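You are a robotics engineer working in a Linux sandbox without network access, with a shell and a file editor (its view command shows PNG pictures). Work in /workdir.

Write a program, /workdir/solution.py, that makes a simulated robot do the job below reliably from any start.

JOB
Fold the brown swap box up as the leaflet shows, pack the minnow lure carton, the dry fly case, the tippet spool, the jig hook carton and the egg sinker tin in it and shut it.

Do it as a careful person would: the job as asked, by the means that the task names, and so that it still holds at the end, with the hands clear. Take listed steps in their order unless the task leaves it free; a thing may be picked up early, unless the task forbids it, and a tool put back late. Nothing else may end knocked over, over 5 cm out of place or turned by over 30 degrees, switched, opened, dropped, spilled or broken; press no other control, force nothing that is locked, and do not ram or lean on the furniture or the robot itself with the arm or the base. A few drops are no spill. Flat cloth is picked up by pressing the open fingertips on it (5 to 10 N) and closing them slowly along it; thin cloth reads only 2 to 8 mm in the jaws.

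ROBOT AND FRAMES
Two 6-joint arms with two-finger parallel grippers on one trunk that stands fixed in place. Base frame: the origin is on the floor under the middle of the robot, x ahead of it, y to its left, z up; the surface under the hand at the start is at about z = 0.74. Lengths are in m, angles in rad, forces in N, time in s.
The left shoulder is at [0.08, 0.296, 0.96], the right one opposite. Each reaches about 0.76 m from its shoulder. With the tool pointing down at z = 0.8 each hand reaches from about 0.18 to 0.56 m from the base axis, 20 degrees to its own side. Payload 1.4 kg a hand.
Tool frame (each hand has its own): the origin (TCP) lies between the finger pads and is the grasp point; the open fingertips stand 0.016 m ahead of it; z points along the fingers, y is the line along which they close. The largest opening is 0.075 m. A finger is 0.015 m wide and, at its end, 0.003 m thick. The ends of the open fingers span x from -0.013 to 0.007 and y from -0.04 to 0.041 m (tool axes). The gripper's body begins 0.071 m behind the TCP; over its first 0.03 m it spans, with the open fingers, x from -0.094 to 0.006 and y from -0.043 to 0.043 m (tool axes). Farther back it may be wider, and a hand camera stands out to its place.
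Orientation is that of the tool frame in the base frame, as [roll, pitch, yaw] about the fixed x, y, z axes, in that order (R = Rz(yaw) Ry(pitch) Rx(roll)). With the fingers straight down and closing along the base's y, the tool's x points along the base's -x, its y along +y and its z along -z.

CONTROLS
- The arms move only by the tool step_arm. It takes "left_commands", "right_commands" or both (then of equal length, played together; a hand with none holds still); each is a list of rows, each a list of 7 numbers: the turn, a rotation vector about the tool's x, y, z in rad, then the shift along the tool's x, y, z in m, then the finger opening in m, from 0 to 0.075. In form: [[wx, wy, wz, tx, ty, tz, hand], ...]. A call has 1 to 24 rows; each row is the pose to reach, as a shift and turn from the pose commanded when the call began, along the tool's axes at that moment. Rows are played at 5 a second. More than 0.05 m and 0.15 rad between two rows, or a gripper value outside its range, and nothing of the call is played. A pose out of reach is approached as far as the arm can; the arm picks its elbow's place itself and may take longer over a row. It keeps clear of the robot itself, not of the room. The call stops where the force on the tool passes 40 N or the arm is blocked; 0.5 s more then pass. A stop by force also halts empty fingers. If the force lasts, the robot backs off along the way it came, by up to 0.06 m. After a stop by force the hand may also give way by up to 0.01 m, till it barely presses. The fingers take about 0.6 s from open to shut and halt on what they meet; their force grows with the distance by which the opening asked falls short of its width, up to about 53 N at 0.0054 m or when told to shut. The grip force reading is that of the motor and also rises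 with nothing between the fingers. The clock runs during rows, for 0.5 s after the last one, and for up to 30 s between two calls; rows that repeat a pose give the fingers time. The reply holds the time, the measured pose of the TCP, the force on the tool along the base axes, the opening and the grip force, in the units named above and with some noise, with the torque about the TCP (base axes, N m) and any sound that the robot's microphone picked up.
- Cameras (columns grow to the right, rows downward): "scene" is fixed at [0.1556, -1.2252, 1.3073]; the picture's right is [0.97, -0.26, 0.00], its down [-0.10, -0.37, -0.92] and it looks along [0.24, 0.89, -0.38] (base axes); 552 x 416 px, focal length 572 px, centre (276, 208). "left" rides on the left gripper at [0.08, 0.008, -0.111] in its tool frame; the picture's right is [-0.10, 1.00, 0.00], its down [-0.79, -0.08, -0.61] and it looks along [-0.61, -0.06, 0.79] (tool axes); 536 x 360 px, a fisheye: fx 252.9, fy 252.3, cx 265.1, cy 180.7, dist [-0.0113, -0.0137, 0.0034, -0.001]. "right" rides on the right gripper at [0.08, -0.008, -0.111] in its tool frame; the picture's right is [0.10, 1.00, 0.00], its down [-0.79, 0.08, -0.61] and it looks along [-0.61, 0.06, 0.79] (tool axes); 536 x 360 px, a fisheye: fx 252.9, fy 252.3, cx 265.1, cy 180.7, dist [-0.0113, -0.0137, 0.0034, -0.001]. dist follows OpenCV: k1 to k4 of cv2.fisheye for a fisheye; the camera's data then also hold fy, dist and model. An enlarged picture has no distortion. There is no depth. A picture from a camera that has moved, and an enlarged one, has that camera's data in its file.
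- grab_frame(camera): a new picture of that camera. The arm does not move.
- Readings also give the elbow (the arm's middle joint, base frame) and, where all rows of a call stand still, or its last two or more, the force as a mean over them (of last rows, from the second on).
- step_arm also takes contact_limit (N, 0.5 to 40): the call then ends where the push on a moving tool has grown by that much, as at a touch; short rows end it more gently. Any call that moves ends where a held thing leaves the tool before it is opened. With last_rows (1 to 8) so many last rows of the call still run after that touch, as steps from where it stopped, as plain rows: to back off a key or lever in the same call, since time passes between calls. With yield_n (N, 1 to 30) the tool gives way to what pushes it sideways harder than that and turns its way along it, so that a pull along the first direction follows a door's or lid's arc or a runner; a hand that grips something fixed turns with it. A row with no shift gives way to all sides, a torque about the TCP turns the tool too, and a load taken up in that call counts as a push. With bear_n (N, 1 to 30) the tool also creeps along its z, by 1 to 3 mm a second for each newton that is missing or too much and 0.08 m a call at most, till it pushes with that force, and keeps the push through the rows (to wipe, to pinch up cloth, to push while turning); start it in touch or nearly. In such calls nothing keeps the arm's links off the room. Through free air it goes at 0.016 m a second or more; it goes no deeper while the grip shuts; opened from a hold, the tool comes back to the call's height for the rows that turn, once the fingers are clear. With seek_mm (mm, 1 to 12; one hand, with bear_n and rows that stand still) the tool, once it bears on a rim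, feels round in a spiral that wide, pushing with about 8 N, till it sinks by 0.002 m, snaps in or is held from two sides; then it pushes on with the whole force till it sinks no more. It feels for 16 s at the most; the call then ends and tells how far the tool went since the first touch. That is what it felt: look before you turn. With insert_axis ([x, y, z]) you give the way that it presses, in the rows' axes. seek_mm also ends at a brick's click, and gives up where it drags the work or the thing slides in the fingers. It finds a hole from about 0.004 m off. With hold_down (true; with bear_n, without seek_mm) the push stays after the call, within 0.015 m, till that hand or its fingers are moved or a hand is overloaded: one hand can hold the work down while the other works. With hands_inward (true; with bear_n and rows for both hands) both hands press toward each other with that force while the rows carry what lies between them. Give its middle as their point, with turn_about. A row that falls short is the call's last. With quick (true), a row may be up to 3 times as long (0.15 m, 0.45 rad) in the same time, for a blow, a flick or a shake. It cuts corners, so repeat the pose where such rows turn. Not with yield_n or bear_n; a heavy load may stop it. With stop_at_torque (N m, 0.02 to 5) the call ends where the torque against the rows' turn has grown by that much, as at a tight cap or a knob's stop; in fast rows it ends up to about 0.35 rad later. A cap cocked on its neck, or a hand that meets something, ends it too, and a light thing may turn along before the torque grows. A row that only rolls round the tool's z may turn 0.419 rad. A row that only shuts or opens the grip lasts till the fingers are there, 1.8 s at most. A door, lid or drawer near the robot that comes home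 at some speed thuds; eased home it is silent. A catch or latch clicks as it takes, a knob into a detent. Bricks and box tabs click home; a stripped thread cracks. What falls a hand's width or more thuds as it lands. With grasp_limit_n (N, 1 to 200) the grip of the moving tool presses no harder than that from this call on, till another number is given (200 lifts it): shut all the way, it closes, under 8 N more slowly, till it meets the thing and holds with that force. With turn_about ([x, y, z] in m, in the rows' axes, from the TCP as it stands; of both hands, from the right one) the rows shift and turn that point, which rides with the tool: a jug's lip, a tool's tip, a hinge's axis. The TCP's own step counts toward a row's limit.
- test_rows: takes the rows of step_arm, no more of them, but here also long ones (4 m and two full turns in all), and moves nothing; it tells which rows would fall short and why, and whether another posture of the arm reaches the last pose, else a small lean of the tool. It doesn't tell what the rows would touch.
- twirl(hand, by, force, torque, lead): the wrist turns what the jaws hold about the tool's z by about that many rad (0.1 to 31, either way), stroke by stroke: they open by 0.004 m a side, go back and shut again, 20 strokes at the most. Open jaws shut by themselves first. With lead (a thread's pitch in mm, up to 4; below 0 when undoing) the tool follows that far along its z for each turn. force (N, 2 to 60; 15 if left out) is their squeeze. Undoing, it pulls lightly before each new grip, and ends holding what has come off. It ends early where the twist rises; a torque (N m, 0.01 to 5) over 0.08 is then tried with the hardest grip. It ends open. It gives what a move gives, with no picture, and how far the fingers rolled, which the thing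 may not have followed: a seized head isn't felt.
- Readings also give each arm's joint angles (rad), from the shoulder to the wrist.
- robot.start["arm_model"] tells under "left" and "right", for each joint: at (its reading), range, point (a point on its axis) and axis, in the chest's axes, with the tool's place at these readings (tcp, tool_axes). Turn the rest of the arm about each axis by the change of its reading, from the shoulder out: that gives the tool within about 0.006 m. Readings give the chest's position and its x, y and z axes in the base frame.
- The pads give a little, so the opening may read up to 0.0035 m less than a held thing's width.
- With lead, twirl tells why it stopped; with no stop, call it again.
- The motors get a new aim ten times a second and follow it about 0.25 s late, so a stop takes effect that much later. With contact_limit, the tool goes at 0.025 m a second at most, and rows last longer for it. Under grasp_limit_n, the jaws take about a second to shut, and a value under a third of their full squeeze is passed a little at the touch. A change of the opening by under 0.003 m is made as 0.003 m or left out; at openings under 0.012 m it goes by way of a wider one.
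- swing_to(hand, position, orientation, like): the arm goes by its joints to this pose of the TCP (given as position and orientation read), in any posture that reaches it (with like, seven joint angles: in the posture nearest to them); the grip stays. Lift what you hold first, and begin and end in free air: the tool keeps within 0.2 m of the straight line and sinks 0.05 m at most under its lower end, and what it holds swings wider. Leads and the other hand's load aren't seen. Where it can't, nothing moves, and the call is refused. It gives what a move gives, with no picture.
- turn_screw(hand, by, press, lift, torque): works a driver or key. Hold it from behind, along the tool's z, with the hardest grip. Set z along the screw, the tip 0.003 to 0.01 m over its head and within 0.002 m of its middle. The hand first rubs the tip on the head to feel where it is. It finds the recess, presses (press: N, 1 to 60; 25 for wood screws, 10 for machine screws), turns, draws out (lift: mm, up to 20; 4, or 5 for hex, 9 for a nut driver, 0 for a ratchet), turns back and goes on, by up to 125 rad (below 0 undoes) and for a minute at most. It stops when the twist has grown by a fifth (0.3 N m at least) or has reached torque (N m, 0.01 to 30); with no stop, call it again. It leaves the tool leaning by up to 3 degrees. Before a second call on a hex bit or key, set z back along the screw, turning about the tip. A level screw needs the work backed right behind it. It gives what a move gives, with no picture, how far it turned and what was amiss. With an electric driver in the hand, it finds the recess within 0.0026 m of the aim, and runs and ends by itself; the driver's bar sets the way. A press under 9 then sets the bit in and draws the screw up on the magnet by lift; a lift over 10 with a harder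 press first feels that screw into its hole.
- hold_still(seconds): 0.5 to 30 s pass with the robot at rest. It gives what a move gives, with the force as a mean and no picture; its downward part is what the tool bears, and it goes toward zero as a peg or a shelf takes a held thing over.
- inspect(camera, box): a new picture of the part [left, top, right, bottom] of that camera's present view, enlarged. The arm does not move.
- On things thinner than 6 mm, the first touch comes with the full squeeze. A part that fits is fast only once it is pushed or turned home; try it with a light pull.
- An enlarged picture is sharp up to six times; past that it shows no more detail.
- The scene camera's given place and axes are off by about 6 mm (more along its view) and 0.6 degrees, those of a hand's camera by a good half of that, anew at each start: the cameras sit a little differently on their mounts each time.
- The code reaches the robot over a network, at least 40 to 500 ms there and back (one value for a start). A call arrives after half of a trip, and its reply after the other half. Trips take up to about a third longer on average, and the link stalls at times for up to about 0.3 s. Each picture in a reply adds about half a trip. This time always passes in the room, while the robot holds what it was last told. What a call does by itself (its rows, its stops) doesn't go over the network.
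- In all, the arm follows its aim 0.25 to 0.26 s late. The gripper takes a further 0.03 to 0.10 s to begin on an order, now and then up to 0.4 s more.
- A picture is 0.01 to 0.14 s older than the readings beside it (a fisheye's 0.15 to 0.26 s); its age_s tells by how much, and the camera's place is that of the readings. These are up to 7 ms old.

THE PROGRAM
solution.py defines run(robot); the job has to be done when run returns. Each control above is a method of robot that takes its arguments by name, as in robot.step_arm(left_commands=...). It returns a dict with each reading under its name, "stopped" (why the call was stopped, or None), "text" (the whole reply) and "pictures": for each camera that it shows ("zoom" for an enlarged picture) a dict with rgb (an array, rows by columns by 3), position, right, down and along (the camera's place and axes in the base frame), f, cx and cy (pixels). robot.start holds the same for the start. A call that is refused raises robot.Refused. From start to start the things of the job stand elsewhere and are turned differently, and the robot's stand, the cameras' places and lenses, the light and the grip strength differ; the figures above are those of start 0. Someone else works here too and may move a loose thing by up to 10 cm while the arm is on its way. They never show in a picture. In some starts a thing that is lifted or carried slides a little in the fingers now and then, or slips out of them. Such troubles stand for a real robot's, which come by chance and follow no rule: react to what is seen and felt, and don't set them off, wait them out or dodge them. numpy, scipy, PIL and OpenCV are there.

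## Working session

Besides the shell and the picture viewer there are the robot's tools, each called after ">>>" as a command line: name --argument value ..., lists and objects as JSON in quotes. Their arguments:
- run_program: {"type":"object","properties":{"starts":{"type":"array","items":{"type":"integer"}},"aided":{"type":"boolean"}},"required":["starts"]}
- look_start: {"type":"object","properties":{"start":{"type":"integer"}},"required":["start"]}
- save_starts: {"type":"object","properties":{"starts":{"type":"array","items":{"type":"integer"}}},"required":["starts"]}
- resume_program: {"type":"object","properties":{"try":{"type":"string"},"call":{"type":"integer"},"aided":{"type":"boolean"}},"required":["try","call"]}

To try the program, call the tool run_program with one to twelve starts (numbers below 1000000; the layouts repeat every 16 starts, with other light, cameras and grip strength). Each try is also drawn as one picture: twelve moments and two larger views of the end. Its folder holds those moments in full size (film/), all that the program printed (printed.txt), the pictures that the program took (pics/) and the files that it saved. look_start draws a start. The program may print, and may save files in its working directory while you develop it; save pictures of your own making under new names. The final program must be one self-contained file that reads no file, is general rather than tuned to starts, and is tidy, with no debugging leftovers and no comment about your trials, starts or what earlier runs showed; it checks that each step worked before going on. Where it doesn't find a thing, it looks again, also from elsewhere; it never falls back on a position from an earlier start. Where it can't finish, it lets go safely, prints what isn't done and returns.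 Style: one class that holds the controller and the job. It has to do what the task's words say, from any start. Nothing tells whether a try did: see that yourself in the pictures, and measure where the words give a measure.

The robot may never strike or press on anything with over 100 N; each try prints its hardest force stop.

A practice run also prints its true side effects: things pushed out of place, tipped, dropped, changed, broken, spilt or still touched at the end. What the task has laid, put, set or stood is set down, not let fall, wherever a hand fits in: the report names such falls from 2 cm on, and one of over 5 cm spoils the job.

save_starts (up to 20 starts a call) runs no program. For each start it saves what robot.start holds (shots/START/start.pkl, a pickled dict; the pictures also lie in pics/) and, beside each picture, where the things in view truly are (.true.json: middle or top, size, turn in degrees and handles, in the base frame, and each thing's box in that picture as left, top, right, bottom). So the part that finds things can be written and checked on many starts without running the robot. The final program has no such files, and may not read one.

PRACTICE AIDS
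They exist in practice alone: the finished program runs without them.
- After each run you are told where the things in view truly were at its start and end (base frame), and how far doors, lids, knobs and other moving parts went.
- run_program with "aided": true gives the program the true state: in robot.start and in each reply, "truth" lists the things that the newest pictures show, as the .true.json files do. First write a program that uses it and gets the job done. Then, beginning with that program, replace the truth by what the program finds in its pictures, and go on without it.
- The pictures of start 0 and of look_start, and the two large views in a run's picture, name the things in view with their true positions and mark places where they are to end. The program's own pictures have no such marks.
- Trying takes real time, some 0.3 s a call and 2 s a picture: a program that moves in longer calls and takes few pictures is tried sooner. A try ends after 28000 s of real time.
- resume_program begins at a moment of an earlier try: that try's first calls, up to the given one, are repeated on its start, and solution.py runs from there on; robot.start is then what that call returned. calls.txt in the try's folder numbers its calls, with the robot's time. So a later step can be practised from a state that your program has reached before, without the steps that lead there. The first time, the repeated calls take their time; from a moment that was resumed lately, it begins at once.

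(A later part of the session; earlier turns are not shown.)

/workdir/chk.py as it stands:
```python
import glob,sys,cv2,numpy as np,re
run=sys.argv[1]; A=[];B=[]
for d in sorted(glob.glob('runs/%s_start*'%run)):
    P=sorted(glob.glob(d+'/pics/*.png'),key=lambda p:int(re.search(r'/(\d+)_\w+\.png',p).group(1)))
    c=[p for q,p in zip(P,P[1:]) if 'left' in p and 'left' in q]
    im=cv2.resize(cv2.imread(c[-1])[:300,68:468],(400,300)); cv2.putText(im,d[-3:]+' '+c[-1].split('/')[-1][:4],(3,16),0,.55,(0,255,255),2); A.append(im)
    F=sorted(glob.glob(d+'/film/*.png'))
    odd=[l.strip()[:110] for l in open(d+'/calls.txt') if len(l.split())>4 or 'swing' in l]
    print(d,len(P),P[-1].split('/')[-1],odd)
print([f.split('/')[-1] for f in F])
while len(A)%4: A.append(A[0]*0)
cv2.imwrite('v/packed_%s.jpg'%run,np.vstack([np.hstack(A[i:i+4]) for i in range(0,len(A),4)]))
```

View /workdir/v/packed_065.jpg

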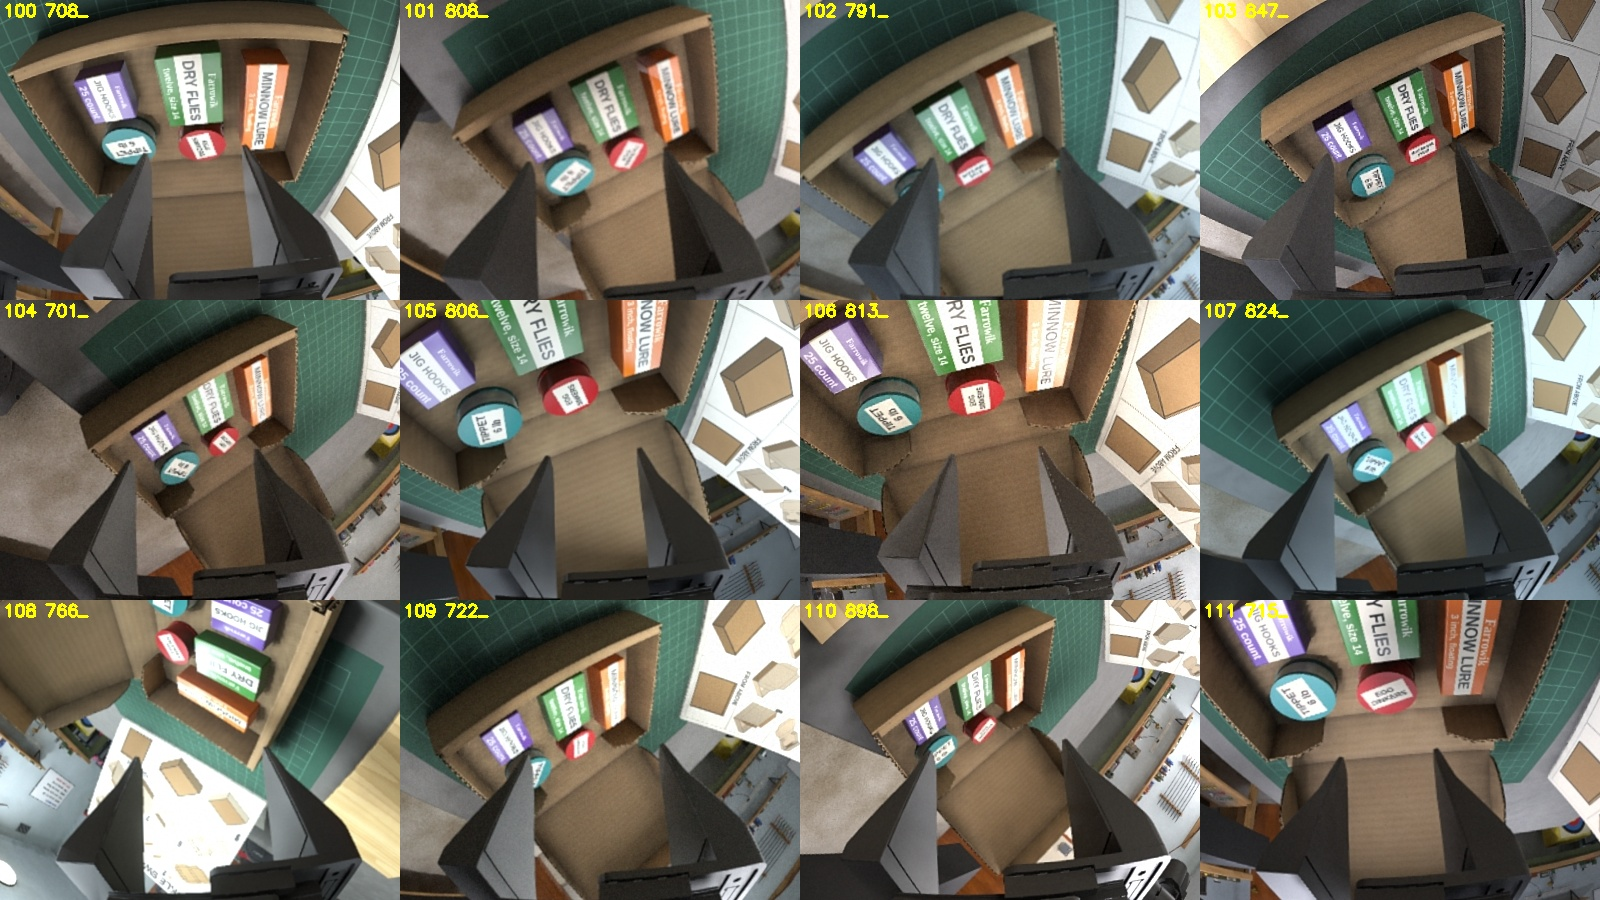

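View /workdir/runs/065_start110/film.png

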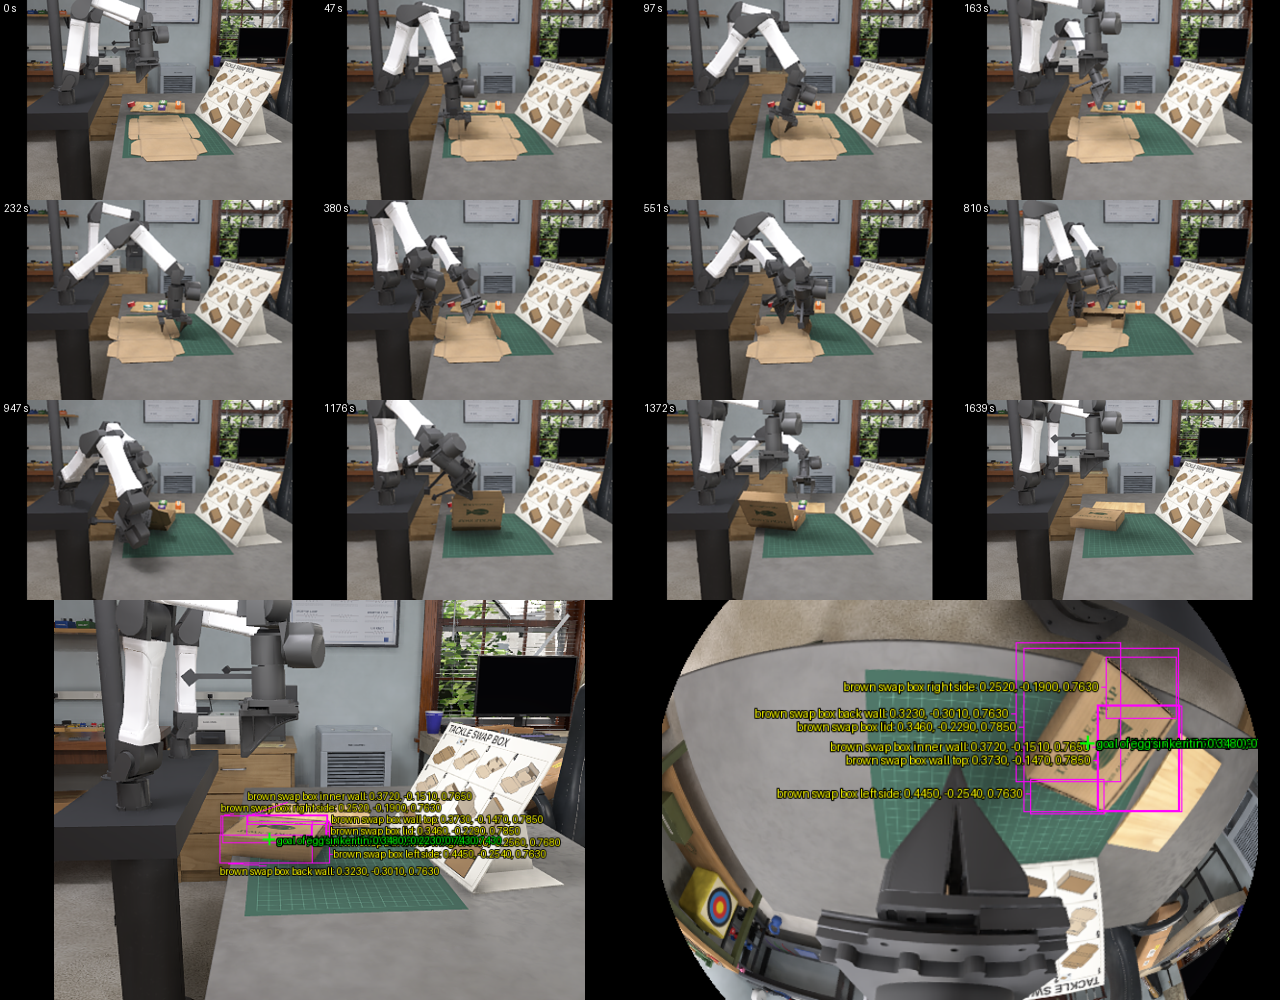

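```bash
cd /workdir; cmp solution.py bak/solution_065.py && echo same
```

```text
same
```

>>> run_program --starts '[112,113,114,115,119,121,126,129]'

```text
start 112: the program ran to its end; ended at 1331 s after 788 calls; force stops 0; side effects: none; picture: runs/066_start112/film.png
truly, at the start (base frame, m): brown swap box middle [0.45, -0.14, 0.741], turned -180.0 degrees; minnow lure carton middle [0.56, 0.167, 0.76], turned -90.0 degrees; brown swap box inside top [0.45, -0.142, 0.743], turned -180.0 degrees; dry fly case middle [0.475, 0.208, 0.757], turned -90.0 degrees; tippet spool middle [0.34, 0.192, 0.757], turned 95.0 degrees; jig hook carton middle [0.474, 0.116, 0.757], turned -90.0 degrees; egg sinker tin middle [0.4, 0.103, 0.758], turned 77.0 degrees; swap goods board middle [0.455, 0.168, 0.744], turned -90.0 degrees; brown swap box right front ear middle [0.327, -0.035, 0.741], turned to -0.0 degrees (shut 90.0, open 0.0); brown swap box right side middle [0.327, -0.14, 0.741], turned to 0.0 degrees (shut 90.0, open 0.0); brown swap box right back ear middle [0.327, -0.243, 0.741], turned to 0.0 degrees (shut 90.0, open 0.0); brown swap box front wall middle [0.45, -0.037, 0.741], turned to -0.0 degrees (shut 90.0, open 0.0); brown swap box wall top middle [0.45, -0.012, 0.741], turned to -0.0 degrees (shut 90.0, open 0.0); brown swap box inner wall middle [0.45, 0.012, 0.741], turned to 0.0 degrees (shut 90.0, open 0.0); brown swap box back wall middle [0.45, -0.244, 0.741], turned to -0.0 degrees (shut 90.0, open 0.0); brown swap box right lid wing middle [0.337, -0.344, 0.741], turned to 0.0 degrees (shut 90.0, open 0.0)
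truly, at the end (base frame, m): brown swap box middle [0.416, -0.09, 0.741], turned -180.0 degrees; brown swap box inside top [0.416, -0.092, 0.743], turned -180.0 degrees; swap goods board middle [0.455, 0.168, 0.744], turned -90.0 degrees; brown swap box right back ear middle [0.34, -0.169, 0.763], turned to 89.3 degrees (shut 90.0, open 0.0); brown swap box back wall middle [0.417, -0.173, 0.763], turned to 87.0 degrees (shut 90.0, open 0.0); brown swap box right lid wing middle [0.319, -0.095, 0.768], turned to 87.4 degrees (shut 90.0, open 0.0); brown swap box lid middle [0.416, -0.097, 0.784], turned to 92.9 degrees (shut 90.0, open 0.0); brown swap box right side middle [0.315, -0.091, 0.763], turned to 89.6 degrees (shut 90.0, open 0.0)
truly, parts that move: brown swap box right front ear turns from 90 (shut) to 0 (open) degrees: -0 at the start, -2.4 to 155.5 on the way, 89.5 at the end; brown swap box right side turns from 90 (shut) to 0 (open) degrees: 0 at the start, 0 to 135.5 on the way, 89.6 at the end; brown swap box right back ear turns from 90 (shut) to 0 (open) degrees: 0 at the start, -2.4 to 152.3 on the way, 89.3 at the end; brown swap box front wall turns from 90 (shut) to 0 (open) degrees: -0 at the start, -0.3 to 91 on the way, 89.3 at the end; brown swap box wall top turns from 90 (shut) to 0 (open) degrees: -0 at the start, -0 to 97 on the way, 83.3 at the end; brown swap box inner wall turns from 90 (shut) to 0 (open) degrees: 0 at the start, 0 to 107.3 on the way, 95.7 at the end; brown swap box back wall turns from 90 (shut) to 0 (open) degrees: -0 at the start, -0 to 90.6 on the way, 87 at the end; brown swap box right lid wing turns from 90 (shut) to 0 (open) degrees: 0 at the start, -0.4 to 146.5 on the way, 87.4 at the end
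The box is folded, packed and shut.

start 113: the program ran to its end; ended at 1726 s after 898 calls; force stops 0; side effects: none; picture: runs/066_start113/film.png
truly, at the start (base frame, m): brown swap box middle [0.5, -0.24, 0.741], turned -180.0 degrees; minnow lure carton middle [0.605, 0.08, 0.76], turned -90.0 degrees; brown swap box inside top [0.5, -0.242, 0.743], turned -180.0 degrees; dry fly case middle [0.52, 0.12, 0.757], turned -90.0 degrees; tippet spool middle [0.373, 0.18, 0.756], turned 121.0 degrees; jig hook carton middle [0.52, 0.028, 0.757], turned -90.0 degrees; egg sinker tin middle [0.409, 0.077, 0.758], turned -174.0 degrees; brown swap box right side middle [0.377, -0.24, 0.741], turned to 0.0 degrees (shut 90.0, open 0.0); brown swap box right front ear middle [0.377, -0.135, 0.741], turned to -0.0 degrees (shut 90.0, open 0.0); brown swap box right back ear middle [0.377, -0.343, 0.741], turned to 0.0 degrees (shut 90.0, open 0.0); brown swap box front wall middle [0.5, -0.137, 0.741], turned to -0.0 degrees (shut 90.0, open 0.0); brown swap box wall top middle [0.5, -0.112, 0.741], turned to -0.0 degrees (shut 90.0, open 0.0); brown swap box inner wall middle [0.5, -0.088, 0.741], turned to 0.0 degrees (shut 90.0, open 0.0); brown swap box back wall middle [0.5, -0.344, 0.741], turned to -0.0 degrees (shut 90.0, open 0.0); brown swap box right lid wing middle [0.387, -0.444, 0.741], turned to 0.0 degrees (shut 90.0, open 0.0); brown swap box left side middle [0.623, -0.24, 0.741], turned to 0.0 degrees (shut 90.0, open 0.0)
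truly, at the end (base frame, m): brown swap box middle [0.413, -0.197, 0.741], turned 165.0 degrees; brown swap box inside top [0.412, -0.199, 0.743], turned 165.0 degrees; brown swap box back wall middle [0.391, -0.277, 0.763], turned to 87.0 degrees (shut 90.0, open 0.0); brown swap box right back ear middle [0.318, -0.253, 0.763], turned to 89.4 degrees (shut 90.0, open 0.0); brown swap box lid middle [0.411, -0.204, 0.784], turned to 93.0 degrees (shut 90.0, open 0.0); brown swap box right lid wing middle [0.318, -0.176, 0.768], turned to 87.8 degrees (shut 90.0, open 0.0); brown swap box right side middle [0.315, -0.171, 0.763], turned to 90.3 degrees (shut 90.0, open 0.0); brown swap box left lid wing middle [0.506, -0.227, 0.768], turned to 87.4 degrees (shut 90.0, open 0.0); brown swap box left side middle [0.511, -0.224, 0.763], turned to 89.1 degrees (shut 90.0, open 0.0); brown swap box wall top middle [0.434, -0.122, 0.785], turned to 81.6 degrees (shut 90.0, open 0.0); brown swap box lid flap middle [0.431, -0.13, 0.767], turned to 86.5 degrees (shut 90.0, open 0.0); brown swap box inner wall middle [0.433, -0.125, 0.764], turned to 97.3 degrees (shut 90.0, open 0.0); brown swap box right front ear middle [0.362, -0.102, 0.763], turned to 89.6 degrees (shut 90.0, open 0.0); brown swap box front wall middle [0.435, -0.119, 0.763], turned to 89.4 degrees (shut 90.0, open 0.0); brown swap box left front ear middle [0.506, -0.142, 0.763], turned to 89.5 degrees (shut 90.0, open 0.0)
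truly, parts that move: brown swap box right side turns from 90 (shut) to 0 (open) degrees: 0 at the start, 0 to 140.4 on the way, 90.3 at the end; brown swap box right front ear turns from 90 (shut) to 0 (open) degrees: -0 at the start, -12.7 to 161 on the way, 89.6 at the end; brown swap box right back ear turns from 90 (shut) to 0 (open) degrees: 0 at the start, -12.7 to 152.6 on the way, 89.4 at the end; brown swap box front wall turns from 90 (shut) to 0 (open) degrees: -0 at the start, -1.6 to 91 on the way, 89.4 at the end; brown swap box wall top turns from 90 (shut) to 0 (open) degrees: -0 at the start, -0.3 to 97.9 on the way, 81.6 at the end; brown swap box inner wall turns from 90 (shut) to 0 (open) degrees: 0 at the start, 0 to 106.9 on the way, 97.3 at the end; brown swap box back wall turns from 90 (shut) to 0 (open) degrees: -0 at the start, -0 to 91.4 on the way, 87 at the end; brown swap box right lid wing turns from 90 (shut) to 0 (open) degrees: 0 at the start, -0.4 to 147.5 on the way, 87.8 at the end
The box is folded, packed and shut.

start 114: the program ran to its end; ended at 1438 s after 846 calls; force stops 1, the hardest at 40 N; side effects: none; picture: runs/066_start114/film.png
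truly, at the start (base frame, m): brown swap box middle [0.35, -0.09, 0.741], turned -180.0 degrees; minnow lure carton middle [0.469, 0.232, 0.76], turned -86.0 degrees; brown swap box inside top [0.35, -0.092, 0.743], turned -180.0 degrees; dry fly case middle [0.382, 0.267, 0.757], turned -86.0 degrees; tippet spool middle [0.298, 0.292, 0.757], turned 106.0 degrees; jig hook carton middle [0.388, 0.175, 0.757], turned -86.0 degrees; egg sinker tin middle [0.462, 0.125, 0.755], turned -76.0 degrees; brown swap box right front ear middle [0.227, 0.015, 0.741], turned to -0.0 degrees (shut 90.0, open 0.0); brown swap box right side middle [0.227, -0.09, 0.741], turned to 0.0 degrees (shut 90.0, open 0.0); brown swap box front wall middle [0.35, 0.013, 0.741], turned to -0.0 degrees (shut 90.0, open 0.0); brown swap box wall top middle [0.35, 0.038, 0.741], turned to -0.0 degrees (shut 90.0, open 0.0); brown swap box inner wall middle [0.35, 0.062, 0.741], turned to 0.0 degrees (shut 90.0, open 0.0); brown swap box right back ear middle [0.227, -0.193, 0.741], turned to 0.0 degrees (shut 90.0, open 0.0); swap goods board middle [0.364, 0.225, 0.744], turned -86.0 degrees; brown swap box back wall middle [0.35, -0.194, 0.741], turned to -0.0 degrees (shut 90.0, open 0.0); brown swap box left front ear middle [0.473, 0.015, 0.741], turned to -0.0 degrees (shut 90.0, open 0.0)
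truly, at the end (base frame, m): brown swap box middle [0.412, -0.102, 0.741], turned 179.0 degrees; brown swap box inside top [0.412, -0.103, 0.743], turned 179.0 degrees; swap goods board middle [0.364, 0.226, 0.744], turned -86.0 degrees; brown swap box right back ear middle [0.334, -0.179, 0.763], turned to 89.4 degrees (shut 90.0, open 0.0); brown swap box back wall middle [0.411, -0.184, 0.763], turned to 87.0 degrees (shut 90.0, open 0.0); brown swap box right lid wing middle [0.314, -0.105, 0.768], turned to 87.7 degrees (shut 90.0, open 0.0); brown swap box lid middle [0.412, -0.109, 0.785], turned to 92.8 degrees (shut 90.0, open 0.0); brown swap box right side middle [0.311, -0.1, 0.763], turned to 90.7 degrees (shut 90.0, open 0.0)
truly, parts that move: brown swap box right front ear turns from 90 (shut) to 0 (open) degrees: -0 at the start, -6 to 156.6 on the way, 89.6 at the end; brown swap box right side turns from 90 (shut) to 0 (open) degrees: 0 at the start, 0 to 137.3 on the way, 90.7 at the end; brown swap box front wall turns from 90 (shut) to 0 (open) degrees: -0 at the start, -0.5 to 91 on the way, 89.4 at the end; brown swap box wall top turns from 90 (shut) to 0 (open) degrees: -0 at the start, -0 to 97.9 on the way, 82.9 at the end; brown swap box inner wall turns from 90 (shut) to 0 (open) degrees: 0 at the start, 0 to 108.7 on the way, 96.1 at the end; brown swap box right back ear turns from 90 (shut) to 0 (open) degrees: 0 at the start, -6 to 151.4 on the way, 89.4 at the end; brown swap box back wall turns from 90 (shut) to 0 (open) degrees: -0 at the start, -0.4 to 90.6 on the way, 87 at the end; brown swap box left front ear turns from 90 (shut) to 0 (open) degrees: -0 at the start, -27.9 to 152.4 on the way, 89.5 at the end
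The box is folded, packed and shut.

start 115: the program ran to its end; ended at 1392 s after 717 calls; force stops 0; side effects: none; picture: runs/066_start115/film.png
truly, at the start (base frame, m): brown swap box middle [0.45, -0.19, 0.741], turned -180.0 degrees; minnow lure carton middle [0.561, 0.119, 0.76], turned -93.0 degrees; brown swap box inside top [0.45, -0.192, 0.743], turned -180.0 degrees; dry fly case middle [0.478, 0.162, 0.757], turned -93.0 degrees; tippet spool middle [0.322, 0.183, 0.757], turned 52.0 degrees; jig hook carton middle [0.473, 0.071, 0.757], turned -93.0 degrees; egg sinker tin middle [0.357, 0.037, 0.758], turned 130.0 degrees; brown swap box right side middle [0.327, -0.19, 0.741], turned to 0.0 degrees (shut 90.0, open 0.0); brown swap box right front ear middle [0.327, -0.085, 0.741], turned to -0.0 degrees (shut 90.0, open 0.0); brown swap box front wall middle [0.45, -0.087, 0.741], turned to -0.0 degrees (shut 90.0, open 0.0); swap goods board middle [0.456, 0.123, 0.744], turned -93.0 degrees; brown swap box wall top middle [0.45, -0.062, 0.741], turned to -0.0 degrees (shut 90.0, open 0.0); brown swap box right back ear middle [0.327, -0.293, 0.741], turned to 0.0 degrees (shut 90.0, open 0.0); brown swap box inner wall middle [0.45, -0.038, 0.741], turned to 0.0 degrees (shut 90.0, open 0.0); brown swap box back wall middle [0.45, -0.294, 0.741], turned to -0.0 degrees (shut 90.0, open 0.0); brown swap box left side middle [0.573, -0.19, 0.741], turned to 0.0 degrees (shut 90.0, open 0.0)
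truly, at the end (base frame, m): brown swap box middle [0.391, -0.2, 0.741], turned 161.0 degrees; brown swap box inside top [0.391, -0.201, 0.743], turned 161.0 degrees; brown swap box back wall middle [0.365, -0.278, 0.763], turned to 87.0 degrees (shut 90.0, open 0.0); brown swap box right back ear middle [0.293, -0.249, 0.763], turned to 89.3 degrees (shut 90.0, open 0.0); brown swap box lid middle [0.389, -0.206, 0.785], turned to 92.9 degrees (shut 90.0, open 0.0); brown swap box right lid wing middle [0.298, -0.172, 0.768], turned to 87.4 degrees (shut 90.0, open 0.0); brown swap box left side middle [0.488, -0.233, 0.763], turned to 89.1 degrees (shut 90.0, open 0.0); brown swap box right side middle [0.295, -0.167, 0.763], turned to 89.6 degrees (shut 90.0, open 0.0); swap goods board middle [0.456, 0.123, 0.744], turned -93.0 degrees; brown swap box wall top middle [0.417, -0.125, 0.785], turned to 80.7 degrees (shut 90.0, open 0.0); brown swap box lid flap middle [0.414, -0.133, 0.767], turned to 86.5 degrees (shut 90.0, open 0.0); brown swap box inner wall middle [0.416, -0.129, 0.765], turned to 98.2 degrees (shut 90.0, open 0.0); brown swap box front wall middle [0.418, -0.122, 0.763], turned to 89.4 degrees (shut 90.0, open 0.0); brown swap box right front ear middle [0.346, -0.101, 0.763], turned to 89.5 degrees (shut 90.0, open 0.0)
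truly, parts that move: brown swap box right side turns from 90 (shut) to 0 (open) degrees: 0 at the start, 0 to 140.9 on the way, 89.6 at the end; brown swap box right front ear turns from 90 (shut) to 0 (open) degrees: -0 at the start, -13.6 to 155.3 on the way, 89.5 at the end; brown swap box front wall turns from 90 (shut) to 0 (open) degrees: -0 at the start, -1.2 to 91.1 on the way, 89.4 at the end; brown swap box wall top turns from 90 (shut) to 0 (open) degrees: -0 at the start, -0.1 to 97.2 on the way, 80.7 at the end; brown swap box right back ear turns from 90 (shut) to 0 (open) degrees: 0 at the start, -13.6 to 153.7 on the way, 89.3 at the end; brown swap box inner wall turns from 90 (shut) to 0 (open) degrees: 0 at the start, 0 to 106.3 on the way, 98.2 at the end; brown swap box back wall turns from 90 (shut) to 0 (open) degrees: -0 at the start, -0 to 90.6 on the way, 87 at the end; brown swap box left side turns from 90 (shut) to 0 (open) degrees: 0 at the start, 0 to 145.6 on the way, 89.1 at the end
The box is folded, packed and shut.

start 119: the program ran to its end; ended at 1445 s after 814 calls; force stops 0; side effects: none; picture: runs/066_start119/film.png
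truly, at the start (base frame, m): brown swap box middle [0.35, -0.24, 0.741], turned -180.0 degrees; minnow lure carton middle [0.454, 0.071, 0.76], turned -95.0 degrees; brown swap box inside top [0.35, -0.242, 0.743], turned -180.0 degrees; dry fly case middle [0.372, 0.118, 0.757], turned -95.0 degrees; tippet spool middle [0.208, 0.151, 0.756], turned -29.0 degrees; jig hook carton middle [0.365, 0.027, 0.757], turned -95.0 degrees; egg sinker tin middle [0.294, -0.01, 0.758], turned 167.0 degrees; brown swap box front wall middle [0.35, -0.137, 0.741], turned to -0.0 degrees (shut 90.0, open 0.0); brown swap box wall top middle [0.35, -0.112, 0.741], turned to -0.0 degrees (shut 90.0, open 0.0); brown swap box inner wall middle [0.35, -0.088, 0.741], turned to 0.0 degrees (shut 90.0, open 0.0); brown swap box right side middle [0.227, -0.24, 0.741], turned to 0.0 degrees (shut 90.0, open 0.0); brown swap box right front ear middle [0.227, -0.135, 0.741], turned to -0.0 degrees (shut 90.0, open 0.0); brown swap box left side middle [0.473, -0.24, 0.741], turned to 0.0 degrees (shut 90.0, open 0.0); brown swap box left front ear middle [0.473, -0.135, 0.741], turned to -0.0 degrees (shut 90.0, open 0.0); brown swap box back wall middle [0.35, -0.344, 0.741], turned to -0.0 degrees (shut 90.0, open 0.0); brown swap box right back ear middle [0.227, -0.343, 0.741], turned to 0.0 degrees (shut 90.0, open 0.0)
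truly, at the end (base frame, m): brown swap box middle [0.386, -0.164, 0.741], turned 171.0 degrees; brown swap box inside top [0.385, -0.166, 0.743], turned 171.0 degrees; brown swap box back wall middle [0.372, -0.246, 0.763], turned to 87.0 degrees (shut 90.0, open 0.0); brown swap box right back ear middle [0.297, -0.229, 0.763], turned to 89.3 degrees (shut 90.0, open 0.0); brown swap box lid middle [0.385, -0.171, 0.785], turned to 92.9 degrees (shut 90.0, open 0.0); brown swap box right lid wing middle [0.289, -0.152, 0.768], turned to 87.4 degrees (shut 90.0, open 0.0); brown swap box right side middle [0.285, -0.147, 0.763], turned to 89.6 degrees (shut 90.0, open 0.0); brown swap box left side middle [0.486, -0.18, 0.763], turned to 89.1 degrees (shut 90.0, open 0.0); swap goods board middle [0.349, 0.08, 0.744], turned -95.0 degrees; box leaflet middle [0.652, -0.261, 0.873], turned -97.0 degrees; brown swap box wall top middle [0.399, -0.086, 0.785], turned to 80.9 degrees (shut 90.0, open 0.0); brown swap box lid flap middle [0.397, -0.095, 0.767], turned to 86.5 degrees (shut 90.0, open 0.0); brown swap box inner wall middle [0.398, -0.09, 0.764], turned to 98.0 degrees (shut 90.0, open 0.0); brown swap box right front ear middle [0.325, -0.074, 0.763], turned to 89.5 degrees (shut 90.0, open 0.0); brown swap box front wall middle [0.399, -0.083, 0.763], turned to 89.4 degrees (shut 90.0, open 0.0)
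truly, parts that move: brown swap box front wall turns from 90 (shut) to 0 (open) degrees: -0 at the start, -1.5 to 90.9 on the way, 89.4 at the end; brown swap box wall top turns from 90 (shut) to 0 (open) degrees: -0 at the start, -0.2 to 97.2 on the way, 80.9 at the end; brown swap box inner wall turns from 90 (shut) to 0 (open) degrees: 0 at the start, 0 to 106.4 on the way, 98 at the end; brown swap box right side turns from 90 (shut) to 0 (open) degrees: 0 at the start, 0 to 140.9 on the way, 89.6 at the end; brown swap box right front ear turns from 90 (shut) to 0 (open) degrees: -0 at the start, -13.7 to 152.6 on the way, 89.5 at the end; brown swap box left side turns from 90 (shut) to 0 (open) degrees: 0 at the start, 0 to 143.3 on the way, 89.1 at the end; brown swap box left front ear turns from 90 (shut) to 0 (open) degrees: -0 at the start, -20.5 to 154.6 on the way, 89.5 at the end; brown swap box back wall turns from 90 (shut) to 0 (open) degrees: -0 at the start, -0 to 90.6 on the way, 87 at the end
The box is folded, packed and shut.

start 121: the program ran to its end; ended at 1502 s after 800 calls; force stops 1, the hardest at 40 N; side effects: none; picture: runs/066_start121/film.png
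truly, at the start (base frame, m): brown swap box middle [0.35, -0.24, 0.741], turned -180.0 degrees; minnow lure carton middle [0.462, 0.062, 0.76], turned -98.0 degrees; brown swap box inside top [0.35, -0.242, 0.743], turned -180.0 degrees; dry fly case middle [0.383, 0.114, 0.757], turned -98.0 degrees; tippet spool middle [0.227, 0.169, 0.756], turned 90.0 degrees; jig hook carton middle [0.371, 0.023, 0.757], turned -98.0 degrees; egg sinker tin middle [0.216, 0.003, 0.758], turned 136.0 degrees; brown swap box front wall middle [0.35, -0.137, 0.741], turned to -0.0 degrees (shut 90.0, open 0.0); brown swap box wall top middle [0.35, -0.112, 0.741], turned to -0.0 degrees (shut 90.0, open 0.0); brown swap box inner wall middle [0.35, -0.088, 0.741], turned to 0.0 degrees (shut 90.0, open 0.0); brown swap box right side middle [0.227, -0.24, 0.741], turned to 0.0 degrees (shut 90.0, open 0.0); brown swap box right front ear middle [0.227, -0.135, 0.741], turned to -0.0 degrees (shut 90.0, open 0.0); brown swap box left side middle [0.473, -0.24, 0.741], turned to 0.0 degrees (shut 90.0, open 0.0); brown swap box left front ear middle [0.473, -0.135, 0.741], turned to -0.0 degrees (shut 90.0, open 0.0); brown swap box back wall middle [0.35, -0.344, 0.741], turned to -0.0 degrees (shut 90.0, open 0.0); brown swap box right back ear middle [0.227, -0.343, 0.741], turned to 0.0 degrees (shut 90.0, open 0.0)
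truly, at the end (base frame, m): brown swap box middle [0.401, -0.204, 0.741], turned 164.0 degrees; brown swap box inside top [0.4, -0.206, 0.743], turned 164.0 degrees; brown swap box back wall middle [0.378, -0.283, 0.763], turned to 87.0 degrees (shut 90.0, open 0.0); brown swap box right back ear middle [0.305, -0.257, 0.763], turned to 89.4 degrees (shut 90.0, open 0.0); brown swap box lid middle [0.399, -0.211, 0.785], turned to 92.9 degrees (shut 90.0, open 0.0); brown swap box right lid wing middle [0.306, -0.18, 0.768], turned to 87.7 degrees (shut 90.0, open 0.0); brown swap box right side middle [0.303, -0.175, 0.763], turned to 89.1 degrees (shut 90.0, open 0.0); brown swap box left side middle [0.499, -0.233, 0.763], turned to 89.1 degrees (shut 90.0, open 0.0); brown swap box wall top middle [0.423, -0.129, 0.785], turned to 79.3 degrees (shut 90.0, open 0.0); brown swap box lid flap middle [0.421, -0.137, 0.767], turned to 86.6 degrees (shut 90.0, open 0.0); brown swap box inner wall middle [0.422, -0.132, 0.765], turned to 99.6 degrees (shut 90.0, open 0.0); brown swap box right front ear middle [0.351, -0.108, 0.763], turned to 89.5 degrees (shut 90.0, open 0.0); brown swap box front wall middle [0.424, -0.125, 0.763], turned to 89.4 degrees (shut 90.0, open 0.0); swap goods board middle [0.358, 0.077, 0.744], turned -98.0 degrees; box leaflet middle [0.666, -0.287, 0.873], turned -85.0 degrees
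truly, parts that move: brown swap box front wall turns from 90 (shut) to 0 (open) degrees: -0 at the start, -0.7 to 90.9 on the way, 89.4 at the end; brown swap box wall top turns from 90 (shut) to 0 (open) degrees: -0 at the start, -0 to 97.5 on the way, 79.3 at the end; brown swap box inner wall turns from 90 (shut) to 0 (open) degrees: 0 at the start, 0 to 106.5 on the way, 99.6 at the end; brown swap box right side turns from 90 (shut) to 0 (open) degrees: 0 at the start, 0 to 141 on the way, 89.1 at the end; brown swap box right front ear turns from 90 (shut) to 0 (open) degrees: -0 at the start, -13.9 to 152.9 on the way, 89.5 at the end; brown swap box left side turns from 90 (shut) to 0 (open) degrees: 0 at the start, 0 to 144 on the way, 89.1 at the end; brown swap box left front ear turns from 90 (shut) to 0 (open) degrees: -0 at the start, -22.7 to 154.5 on the way, 89.5 at the end; brown swap box back wall turns from 90 (shut) to 0 (open) degrees: -0 at the start, -0 to 90.7 on the way, 87 at the end
The box is folded, packed and shut.

start 126: the program ran to its end; ended at 719 s after 433 calls; force stops 0; side effects: none; picture: runs/066_start126/film.png
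truly, at the start (base frame, m): brown swap box middle [0.45, -0.29, 0.741], turned -180.0 degrees; minnow lure carton middle [0.566, 0.007, 0.76], turned -100.0 degrees; brown swap box inside top [0.45, -0.292, 0.743], turned -180.0 degrees; dry fly case middle [0.488, 0.06, 0.757], turned -100.0 degrees; tippet spool middle [0.401, -0.023, 0.757], turned 109.0 degrees; jig hook carton middle [0.473, -0.031, 0.757], turned -100.0 degrees; egg sinker tin middle [0.313, 0.052, 0.755], turned 3.0 degrees; swap goods board middle [0.462, 0.024, 0.744], turned -100.0 degrees; brown swap box right front ear middle [0.327, -0.185, 0.741], turned to -0.0 degrees (shut 90.0, open 0.0); brown swap box right side middle [0.327, -0.29, 0.741], turned to 0.0 degrees (shut 90.0, open 0.0); brown swap box wall top middle [0.45, -0.162, 0.741], turned to -0.0 degrees (shut 90.0, open 0.0); brown swap box front wall middle [0.45, -0.187, 0.741], turned to -0.0 degrees (shut 90.0, open 0.0); brown swap box inner wall middle [0.45, -0.138, 0.741], turned to 0.0 degrees (shut 90.0, open 0.0); brown swap box right back ear middle [0.327, -0.393, 0.741], turned to 0.0 degrees (shut 90.0, open 0.0); brown swap box back wall middle [0.45, -0.394, 0.741], turned to -0.0 degrees (shut 90.0, open 0.0); brown swap box left front ear middle [0.573, -0.185, 0.741], turned to -0.0 degrees (shut 90.0, open 0.0)
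truly, at the end (base frame, m): brown swap box middle [0.371, -0.3, 0.742], turned 180.0 degrees; minnow lure carton middle [0.566, 0.007, 0.76], turned -100.0 degrees; brown swap box inside top [0.371, -0.302, 0.743], turned 180.0 degrees; dry fly case middle [0.488, 0.06, 0.757], turned -100.0 degrees; tippet spool middle [0.401, -0.023, 0.757], turned 109.0 degrees; jig hook carton middle [0.473, -0.031, 0.757], turned -100.0 degrees; egg sinker tin middle [0.313, 0.052, 0.755], turned 3.0 degrees; brown swap box right back ear middle [0.287, -0.378, 0.769], turned to 88.2 degrees (shut 90.0, open 0.0); brown swap box right lid wing middle [0.256, -0.503, 0.742], turned to 0.0 degrees (shut 90.0, open 0.0); brown swap box back wall middle [0.371, -0.403, 0.742], turned to 0.0 degrees (shut 90.0, open 0.0); brown swap box lid middle [0.37, -0.501, 0.742], turned to -0.0 degrees (shut 90.0, open 0.0); brown swap box right side middle [0.264, -0.299, 0.762], turned to 74.1 degrees (shut 90.0, open 0.0); brown swap box left back ear middle [0.455, -0.379, 0.769], turned to 89.1 degrees (shut 90.0, open 0.0); brown swap box lid flap middle [0.369, -0.595, 0.741], turned to 0.0 degrees (shut 90.0, open 0.0); brown swap box left lid wing middle [0.483, -0.505, 0.742], turned to 0.0 degrees (shut 90.0, open 0.0); brown swap box left side middle [0.479, -0.301, 0.762], turned to 72.6 degrees (shut 90.0, open 0.0)
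truly, parts that move: brown swap box right front ear turns from 90 (shut) to 0 (open) degrees: -0 at the start, -11.8 to -0 on the way, -1 at the end; brown swap box right side turns from 90 (shut) to 0 (open) degrees: 0 at the start, 0 to 140 on the way, 74.1 at the end; brown swap box wall top turns from 90 (shut) to 0 (open) degrees: -0 at the start, -0 to -0 on the way, -0 at the end; brown swap box front wall turns from 90 (shut) to 0 (open) degrees: -0 at the start, -0 to 0.1 on the way, 0 at the end; brown swap box inner wall turns from 90 (shut) to 0 (open) degrees: 0 at the start, 0 to 0 on the way, -0 at the end; brown swap box right back ear turns from 90 (shut) to 0 (open) degrees: 0 at the start, -11.7 to 147.6 on the way, 88.2 at the end; brown swap box back wall turns from 90 (shut) to 0 (open) degrees: -0 at the start, -0 to 0.1 on the way, 0 at the end; brown swap box left front ear turns from 90 (shut) to 0 (open) degrees: -0 at the start, -27.9 to 153.3 on the way, 91.8 at the end
Stopped because the left hand has no room to work. Not done: fold in the ears; fold and lock the front wall; raise the back wall and the lid; fold the lid's wings and flap; pack the goods; shut the box.

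start 129: the program ran to its end; ended at 1748 s after 918 calls; force stops 0; side effects: none; picture: runs/066_start129/film.png
truly, at the start (base frame, m): brown swap box middle [0.5, -0.24, 0.741], turned -180.0 degrees; minnow lure carton middle [0.605, 0.08, 0.76], turned -90.0 degrees; brown swap box inside top [0.5, -0.242, 0.743], turned -180.0 degrees; dry fly case middle [0.52, 0.12, 0.757], turned -90.0 degrees; tippet spool middle [0.373, 0.18, 0.756], turned 121.0 degrees; jig hook carton middle [0.52, 0.028, 0.757], turned -90.0 degrees; egg sinker tin middle [0.409, 0.077, 0.758], turned -174.0 degrees; brown swap box right side middle [0.377, -0.24, 0.741], turned to 0.0 degrees (shut 90.0, open 0.0); brown swap box right front ear middle [0.377, -0.135, 0.741], turned to -0.0 degrees (shut 90.0, open 0.0); brown swap box right back ear middle [0.377, -0.343, 0.741], turned to 0.0 degrees (shut 90.0, open 0.0); brown swap box front wall middle [0.5, -0.137, 0.741], turned to -0.0 degrees (shut 90.0, open 0.0); brown swap box wall top middle [0.5, -0.112, 0.741], turned to -0.0 degrees (shut 90.0, open 0.0); brown swap box inner wall middle [0.5, -0.088, 0.741], turned to 0.0 degrees (shut 90.0, open 0.0); brown swap box back wall middle [0.5, -0.344, 0.741], turned to -0.0 degrees (shut 90.0, open 0.0); brown swap box right lid wing middle [0.387, -0.444, 0.741], turned to 0.0 degrees (shut 90.0, open 0.0); brown swap box left side middle [0.623, -0.24, 0.741], turned to 0.0 degrees (shut 90.0, open 0.0)
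truly, at the end (base frame, m): brown swap box middle [0.389, -0.165, 0.741], turned 173.0 degrees; brown swap box inside top [0.389, -0.166, 0.743], turned 173.0 degrees; brown swap box back wall middle [0.379, -0.247, 0.763], turned to 87.0 degrees (shut 90.0, open 0.0); brown swap box right back ear middle [0.303, -0.233, 0.763], turned to 89.3 degrees (shut 90.0, open 0.0); brown swap box lid middle [0.388, -0.172, 0.785], turned to 92.9 degrees (shut 90.0, open 0.0); brown swap box right lid wing middle [0.291, -0.157, 0.768], turned to 87.7 degrees (shut 90.0, open 0.0); brown swap box right side middle [0.288, -0.152, 0.763], turned to 90.1 degrees (shut 90.0, open 0.0); brown swap box left side middle [0.49, -0.177, 0.763], turned to 89.1 degrees (shut 90.0, open 0.0); brown swap box wall top middle [0.399, -0.087, 0.785], turned to 81.8 degrees (shut 90.0, open 0.0); brown swap box lid flap middle [0.398, -0.095, 0.767], turned to 86.5 degrees (shut 90.0, open 0.0); brown swap box inner wall middle [0.398, -0.09, 0.764], turned to 97.2 degrees (shut 90.0, open 0.0); brown swap box right front ear middle [0.325, -0.078, 0.763], turned to 89.6 degrees (shut 90.0, open 0.0); brown swap box front wall middle [0.399, -0.083, 0.763], turned to 89.4 degrees (shut 90.0, open 0.0)
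truly, parts that move: brown swap box right side turns from 90 (shut) to 0 (open) degrees: 0 at the start, 0 to 141 on the way, 90.1 at the end; brown swap box right front ear turns from 90 (shut) to 0 (open) degrees: -0 at the start, -13.9 to 154.8 on the way, 89.6 at the end; brown swap box right back ear turns from 90 (shut) to 0 (open) degrees: 0 at the start, -13.9 to 156.1 on the way, 89.3 at the end; brown swap box front wall turns from 90 (shut) to 0 (open) degrees: -0 at the start, -1.2 to 90.8 on the way, 89.4 at the end; brown swap box wall top turns from 90 (shut) to 0 (open) degrees: -0 at the start, -0 to 97.5 on the way, 81.8 at the end; brown swap box inner wall turns from 90 (shut) to 0 (open) degrees: 0 at the start, 0 to 107.5 on the way, 97.2 at the end; brown swap box back wall turns from 90 (shut) to 0 (open) degrees: -0 at the start, -0.9 to 90.7 on the way, 87 at the end; brown swap box right lid wing turns from 90 (shut) to 0 (open) degrees: 0 at the start, -1.1 to 147.7 on the way, 87.7 at the end
The box is folded, packed and shut.
```

```bash
cd /workdir && cmp solution.py bak/solution_065.py && echo same && python3 chk.py 066; cat runs/066_start126/printed.txt; ls runs/066_start126
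```

```text
same
runs/066_start112 174 845_left.png ['372 621.8 s swing_to', '373 622.6 s swing_to', '623 1105.9 s swing_to', '624 1106.7 s swing_to']
runs/066_start113 206 960_left.png ['360 704.7 s swing_to', '361 705.6 s swing_to', '364 709.9 s swing_to', '365 710.8 s swing_to', '563 1141.8 s swing_to', '564 1142.8 s swing_to']
runs/066_start114 197 904_left.png ['419 719.2 s swing_to', '420 719.9 s swing_to', '423 724.0 s swing_to', '424 724.7 s swing_to', '427 728.9 s swing_to', '428 729.6 s swing_to']
runs/066_start115 163 775_left.png ['337 671.6 s swing_to', '338 672.5 s swing_to', '341 677.0 s swing_to', '342 677.9 s swing_to', '345 682.3 s swing_to', '346 683.2 s swing_to']
runs/066_start119 196 869_left.png ['406 728.5 s swing_to', '407 729.3 s swing_to', '411 734.8 s swing_to', '412 735.5 s swing_to']
runs/066_start121 179 860_left.png ['94 163.9 s swing_to', '95 164.8 s swing_to', '418 792.5 s swing_to', '419 793.4 s swing_to', '422 797.6 s swing_to', '423 798.5 s swing_to']
runs/066_start126 98 475_right.png ['286 418.2 s swing_to', '287 419.0 s swing_to']
runs/066_start129 198 981_left.png ['466 911.9 s swing_to', '467 912.9 s swing_to', '470 917.6 s swing_to', '471 918.6 s swing_to', '673 1367.6 s swing_to', '674 1368.6 s swing_to', '815 1569.0 s swing_to', '816 1570.0 s swing_to']
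['00_0s.png', '01_49s.png', '02_92s.png', '03_148s.png', '04_240s.png', '05_405s.png', '06_583s.png', '07_817s.png', '08_1010s.png', '09_1246s.png', '10_1461s.png', '11_1748s.png']
Stopped because the left hand has no room to work. Not done: fold in the ears; fold and lock the front wall; raise the back wall and the lid; fold the lid's wings and flap; pack the goods; shut the box.
calls.txt
film
film.png
pics
printed.txt
solution.py
```

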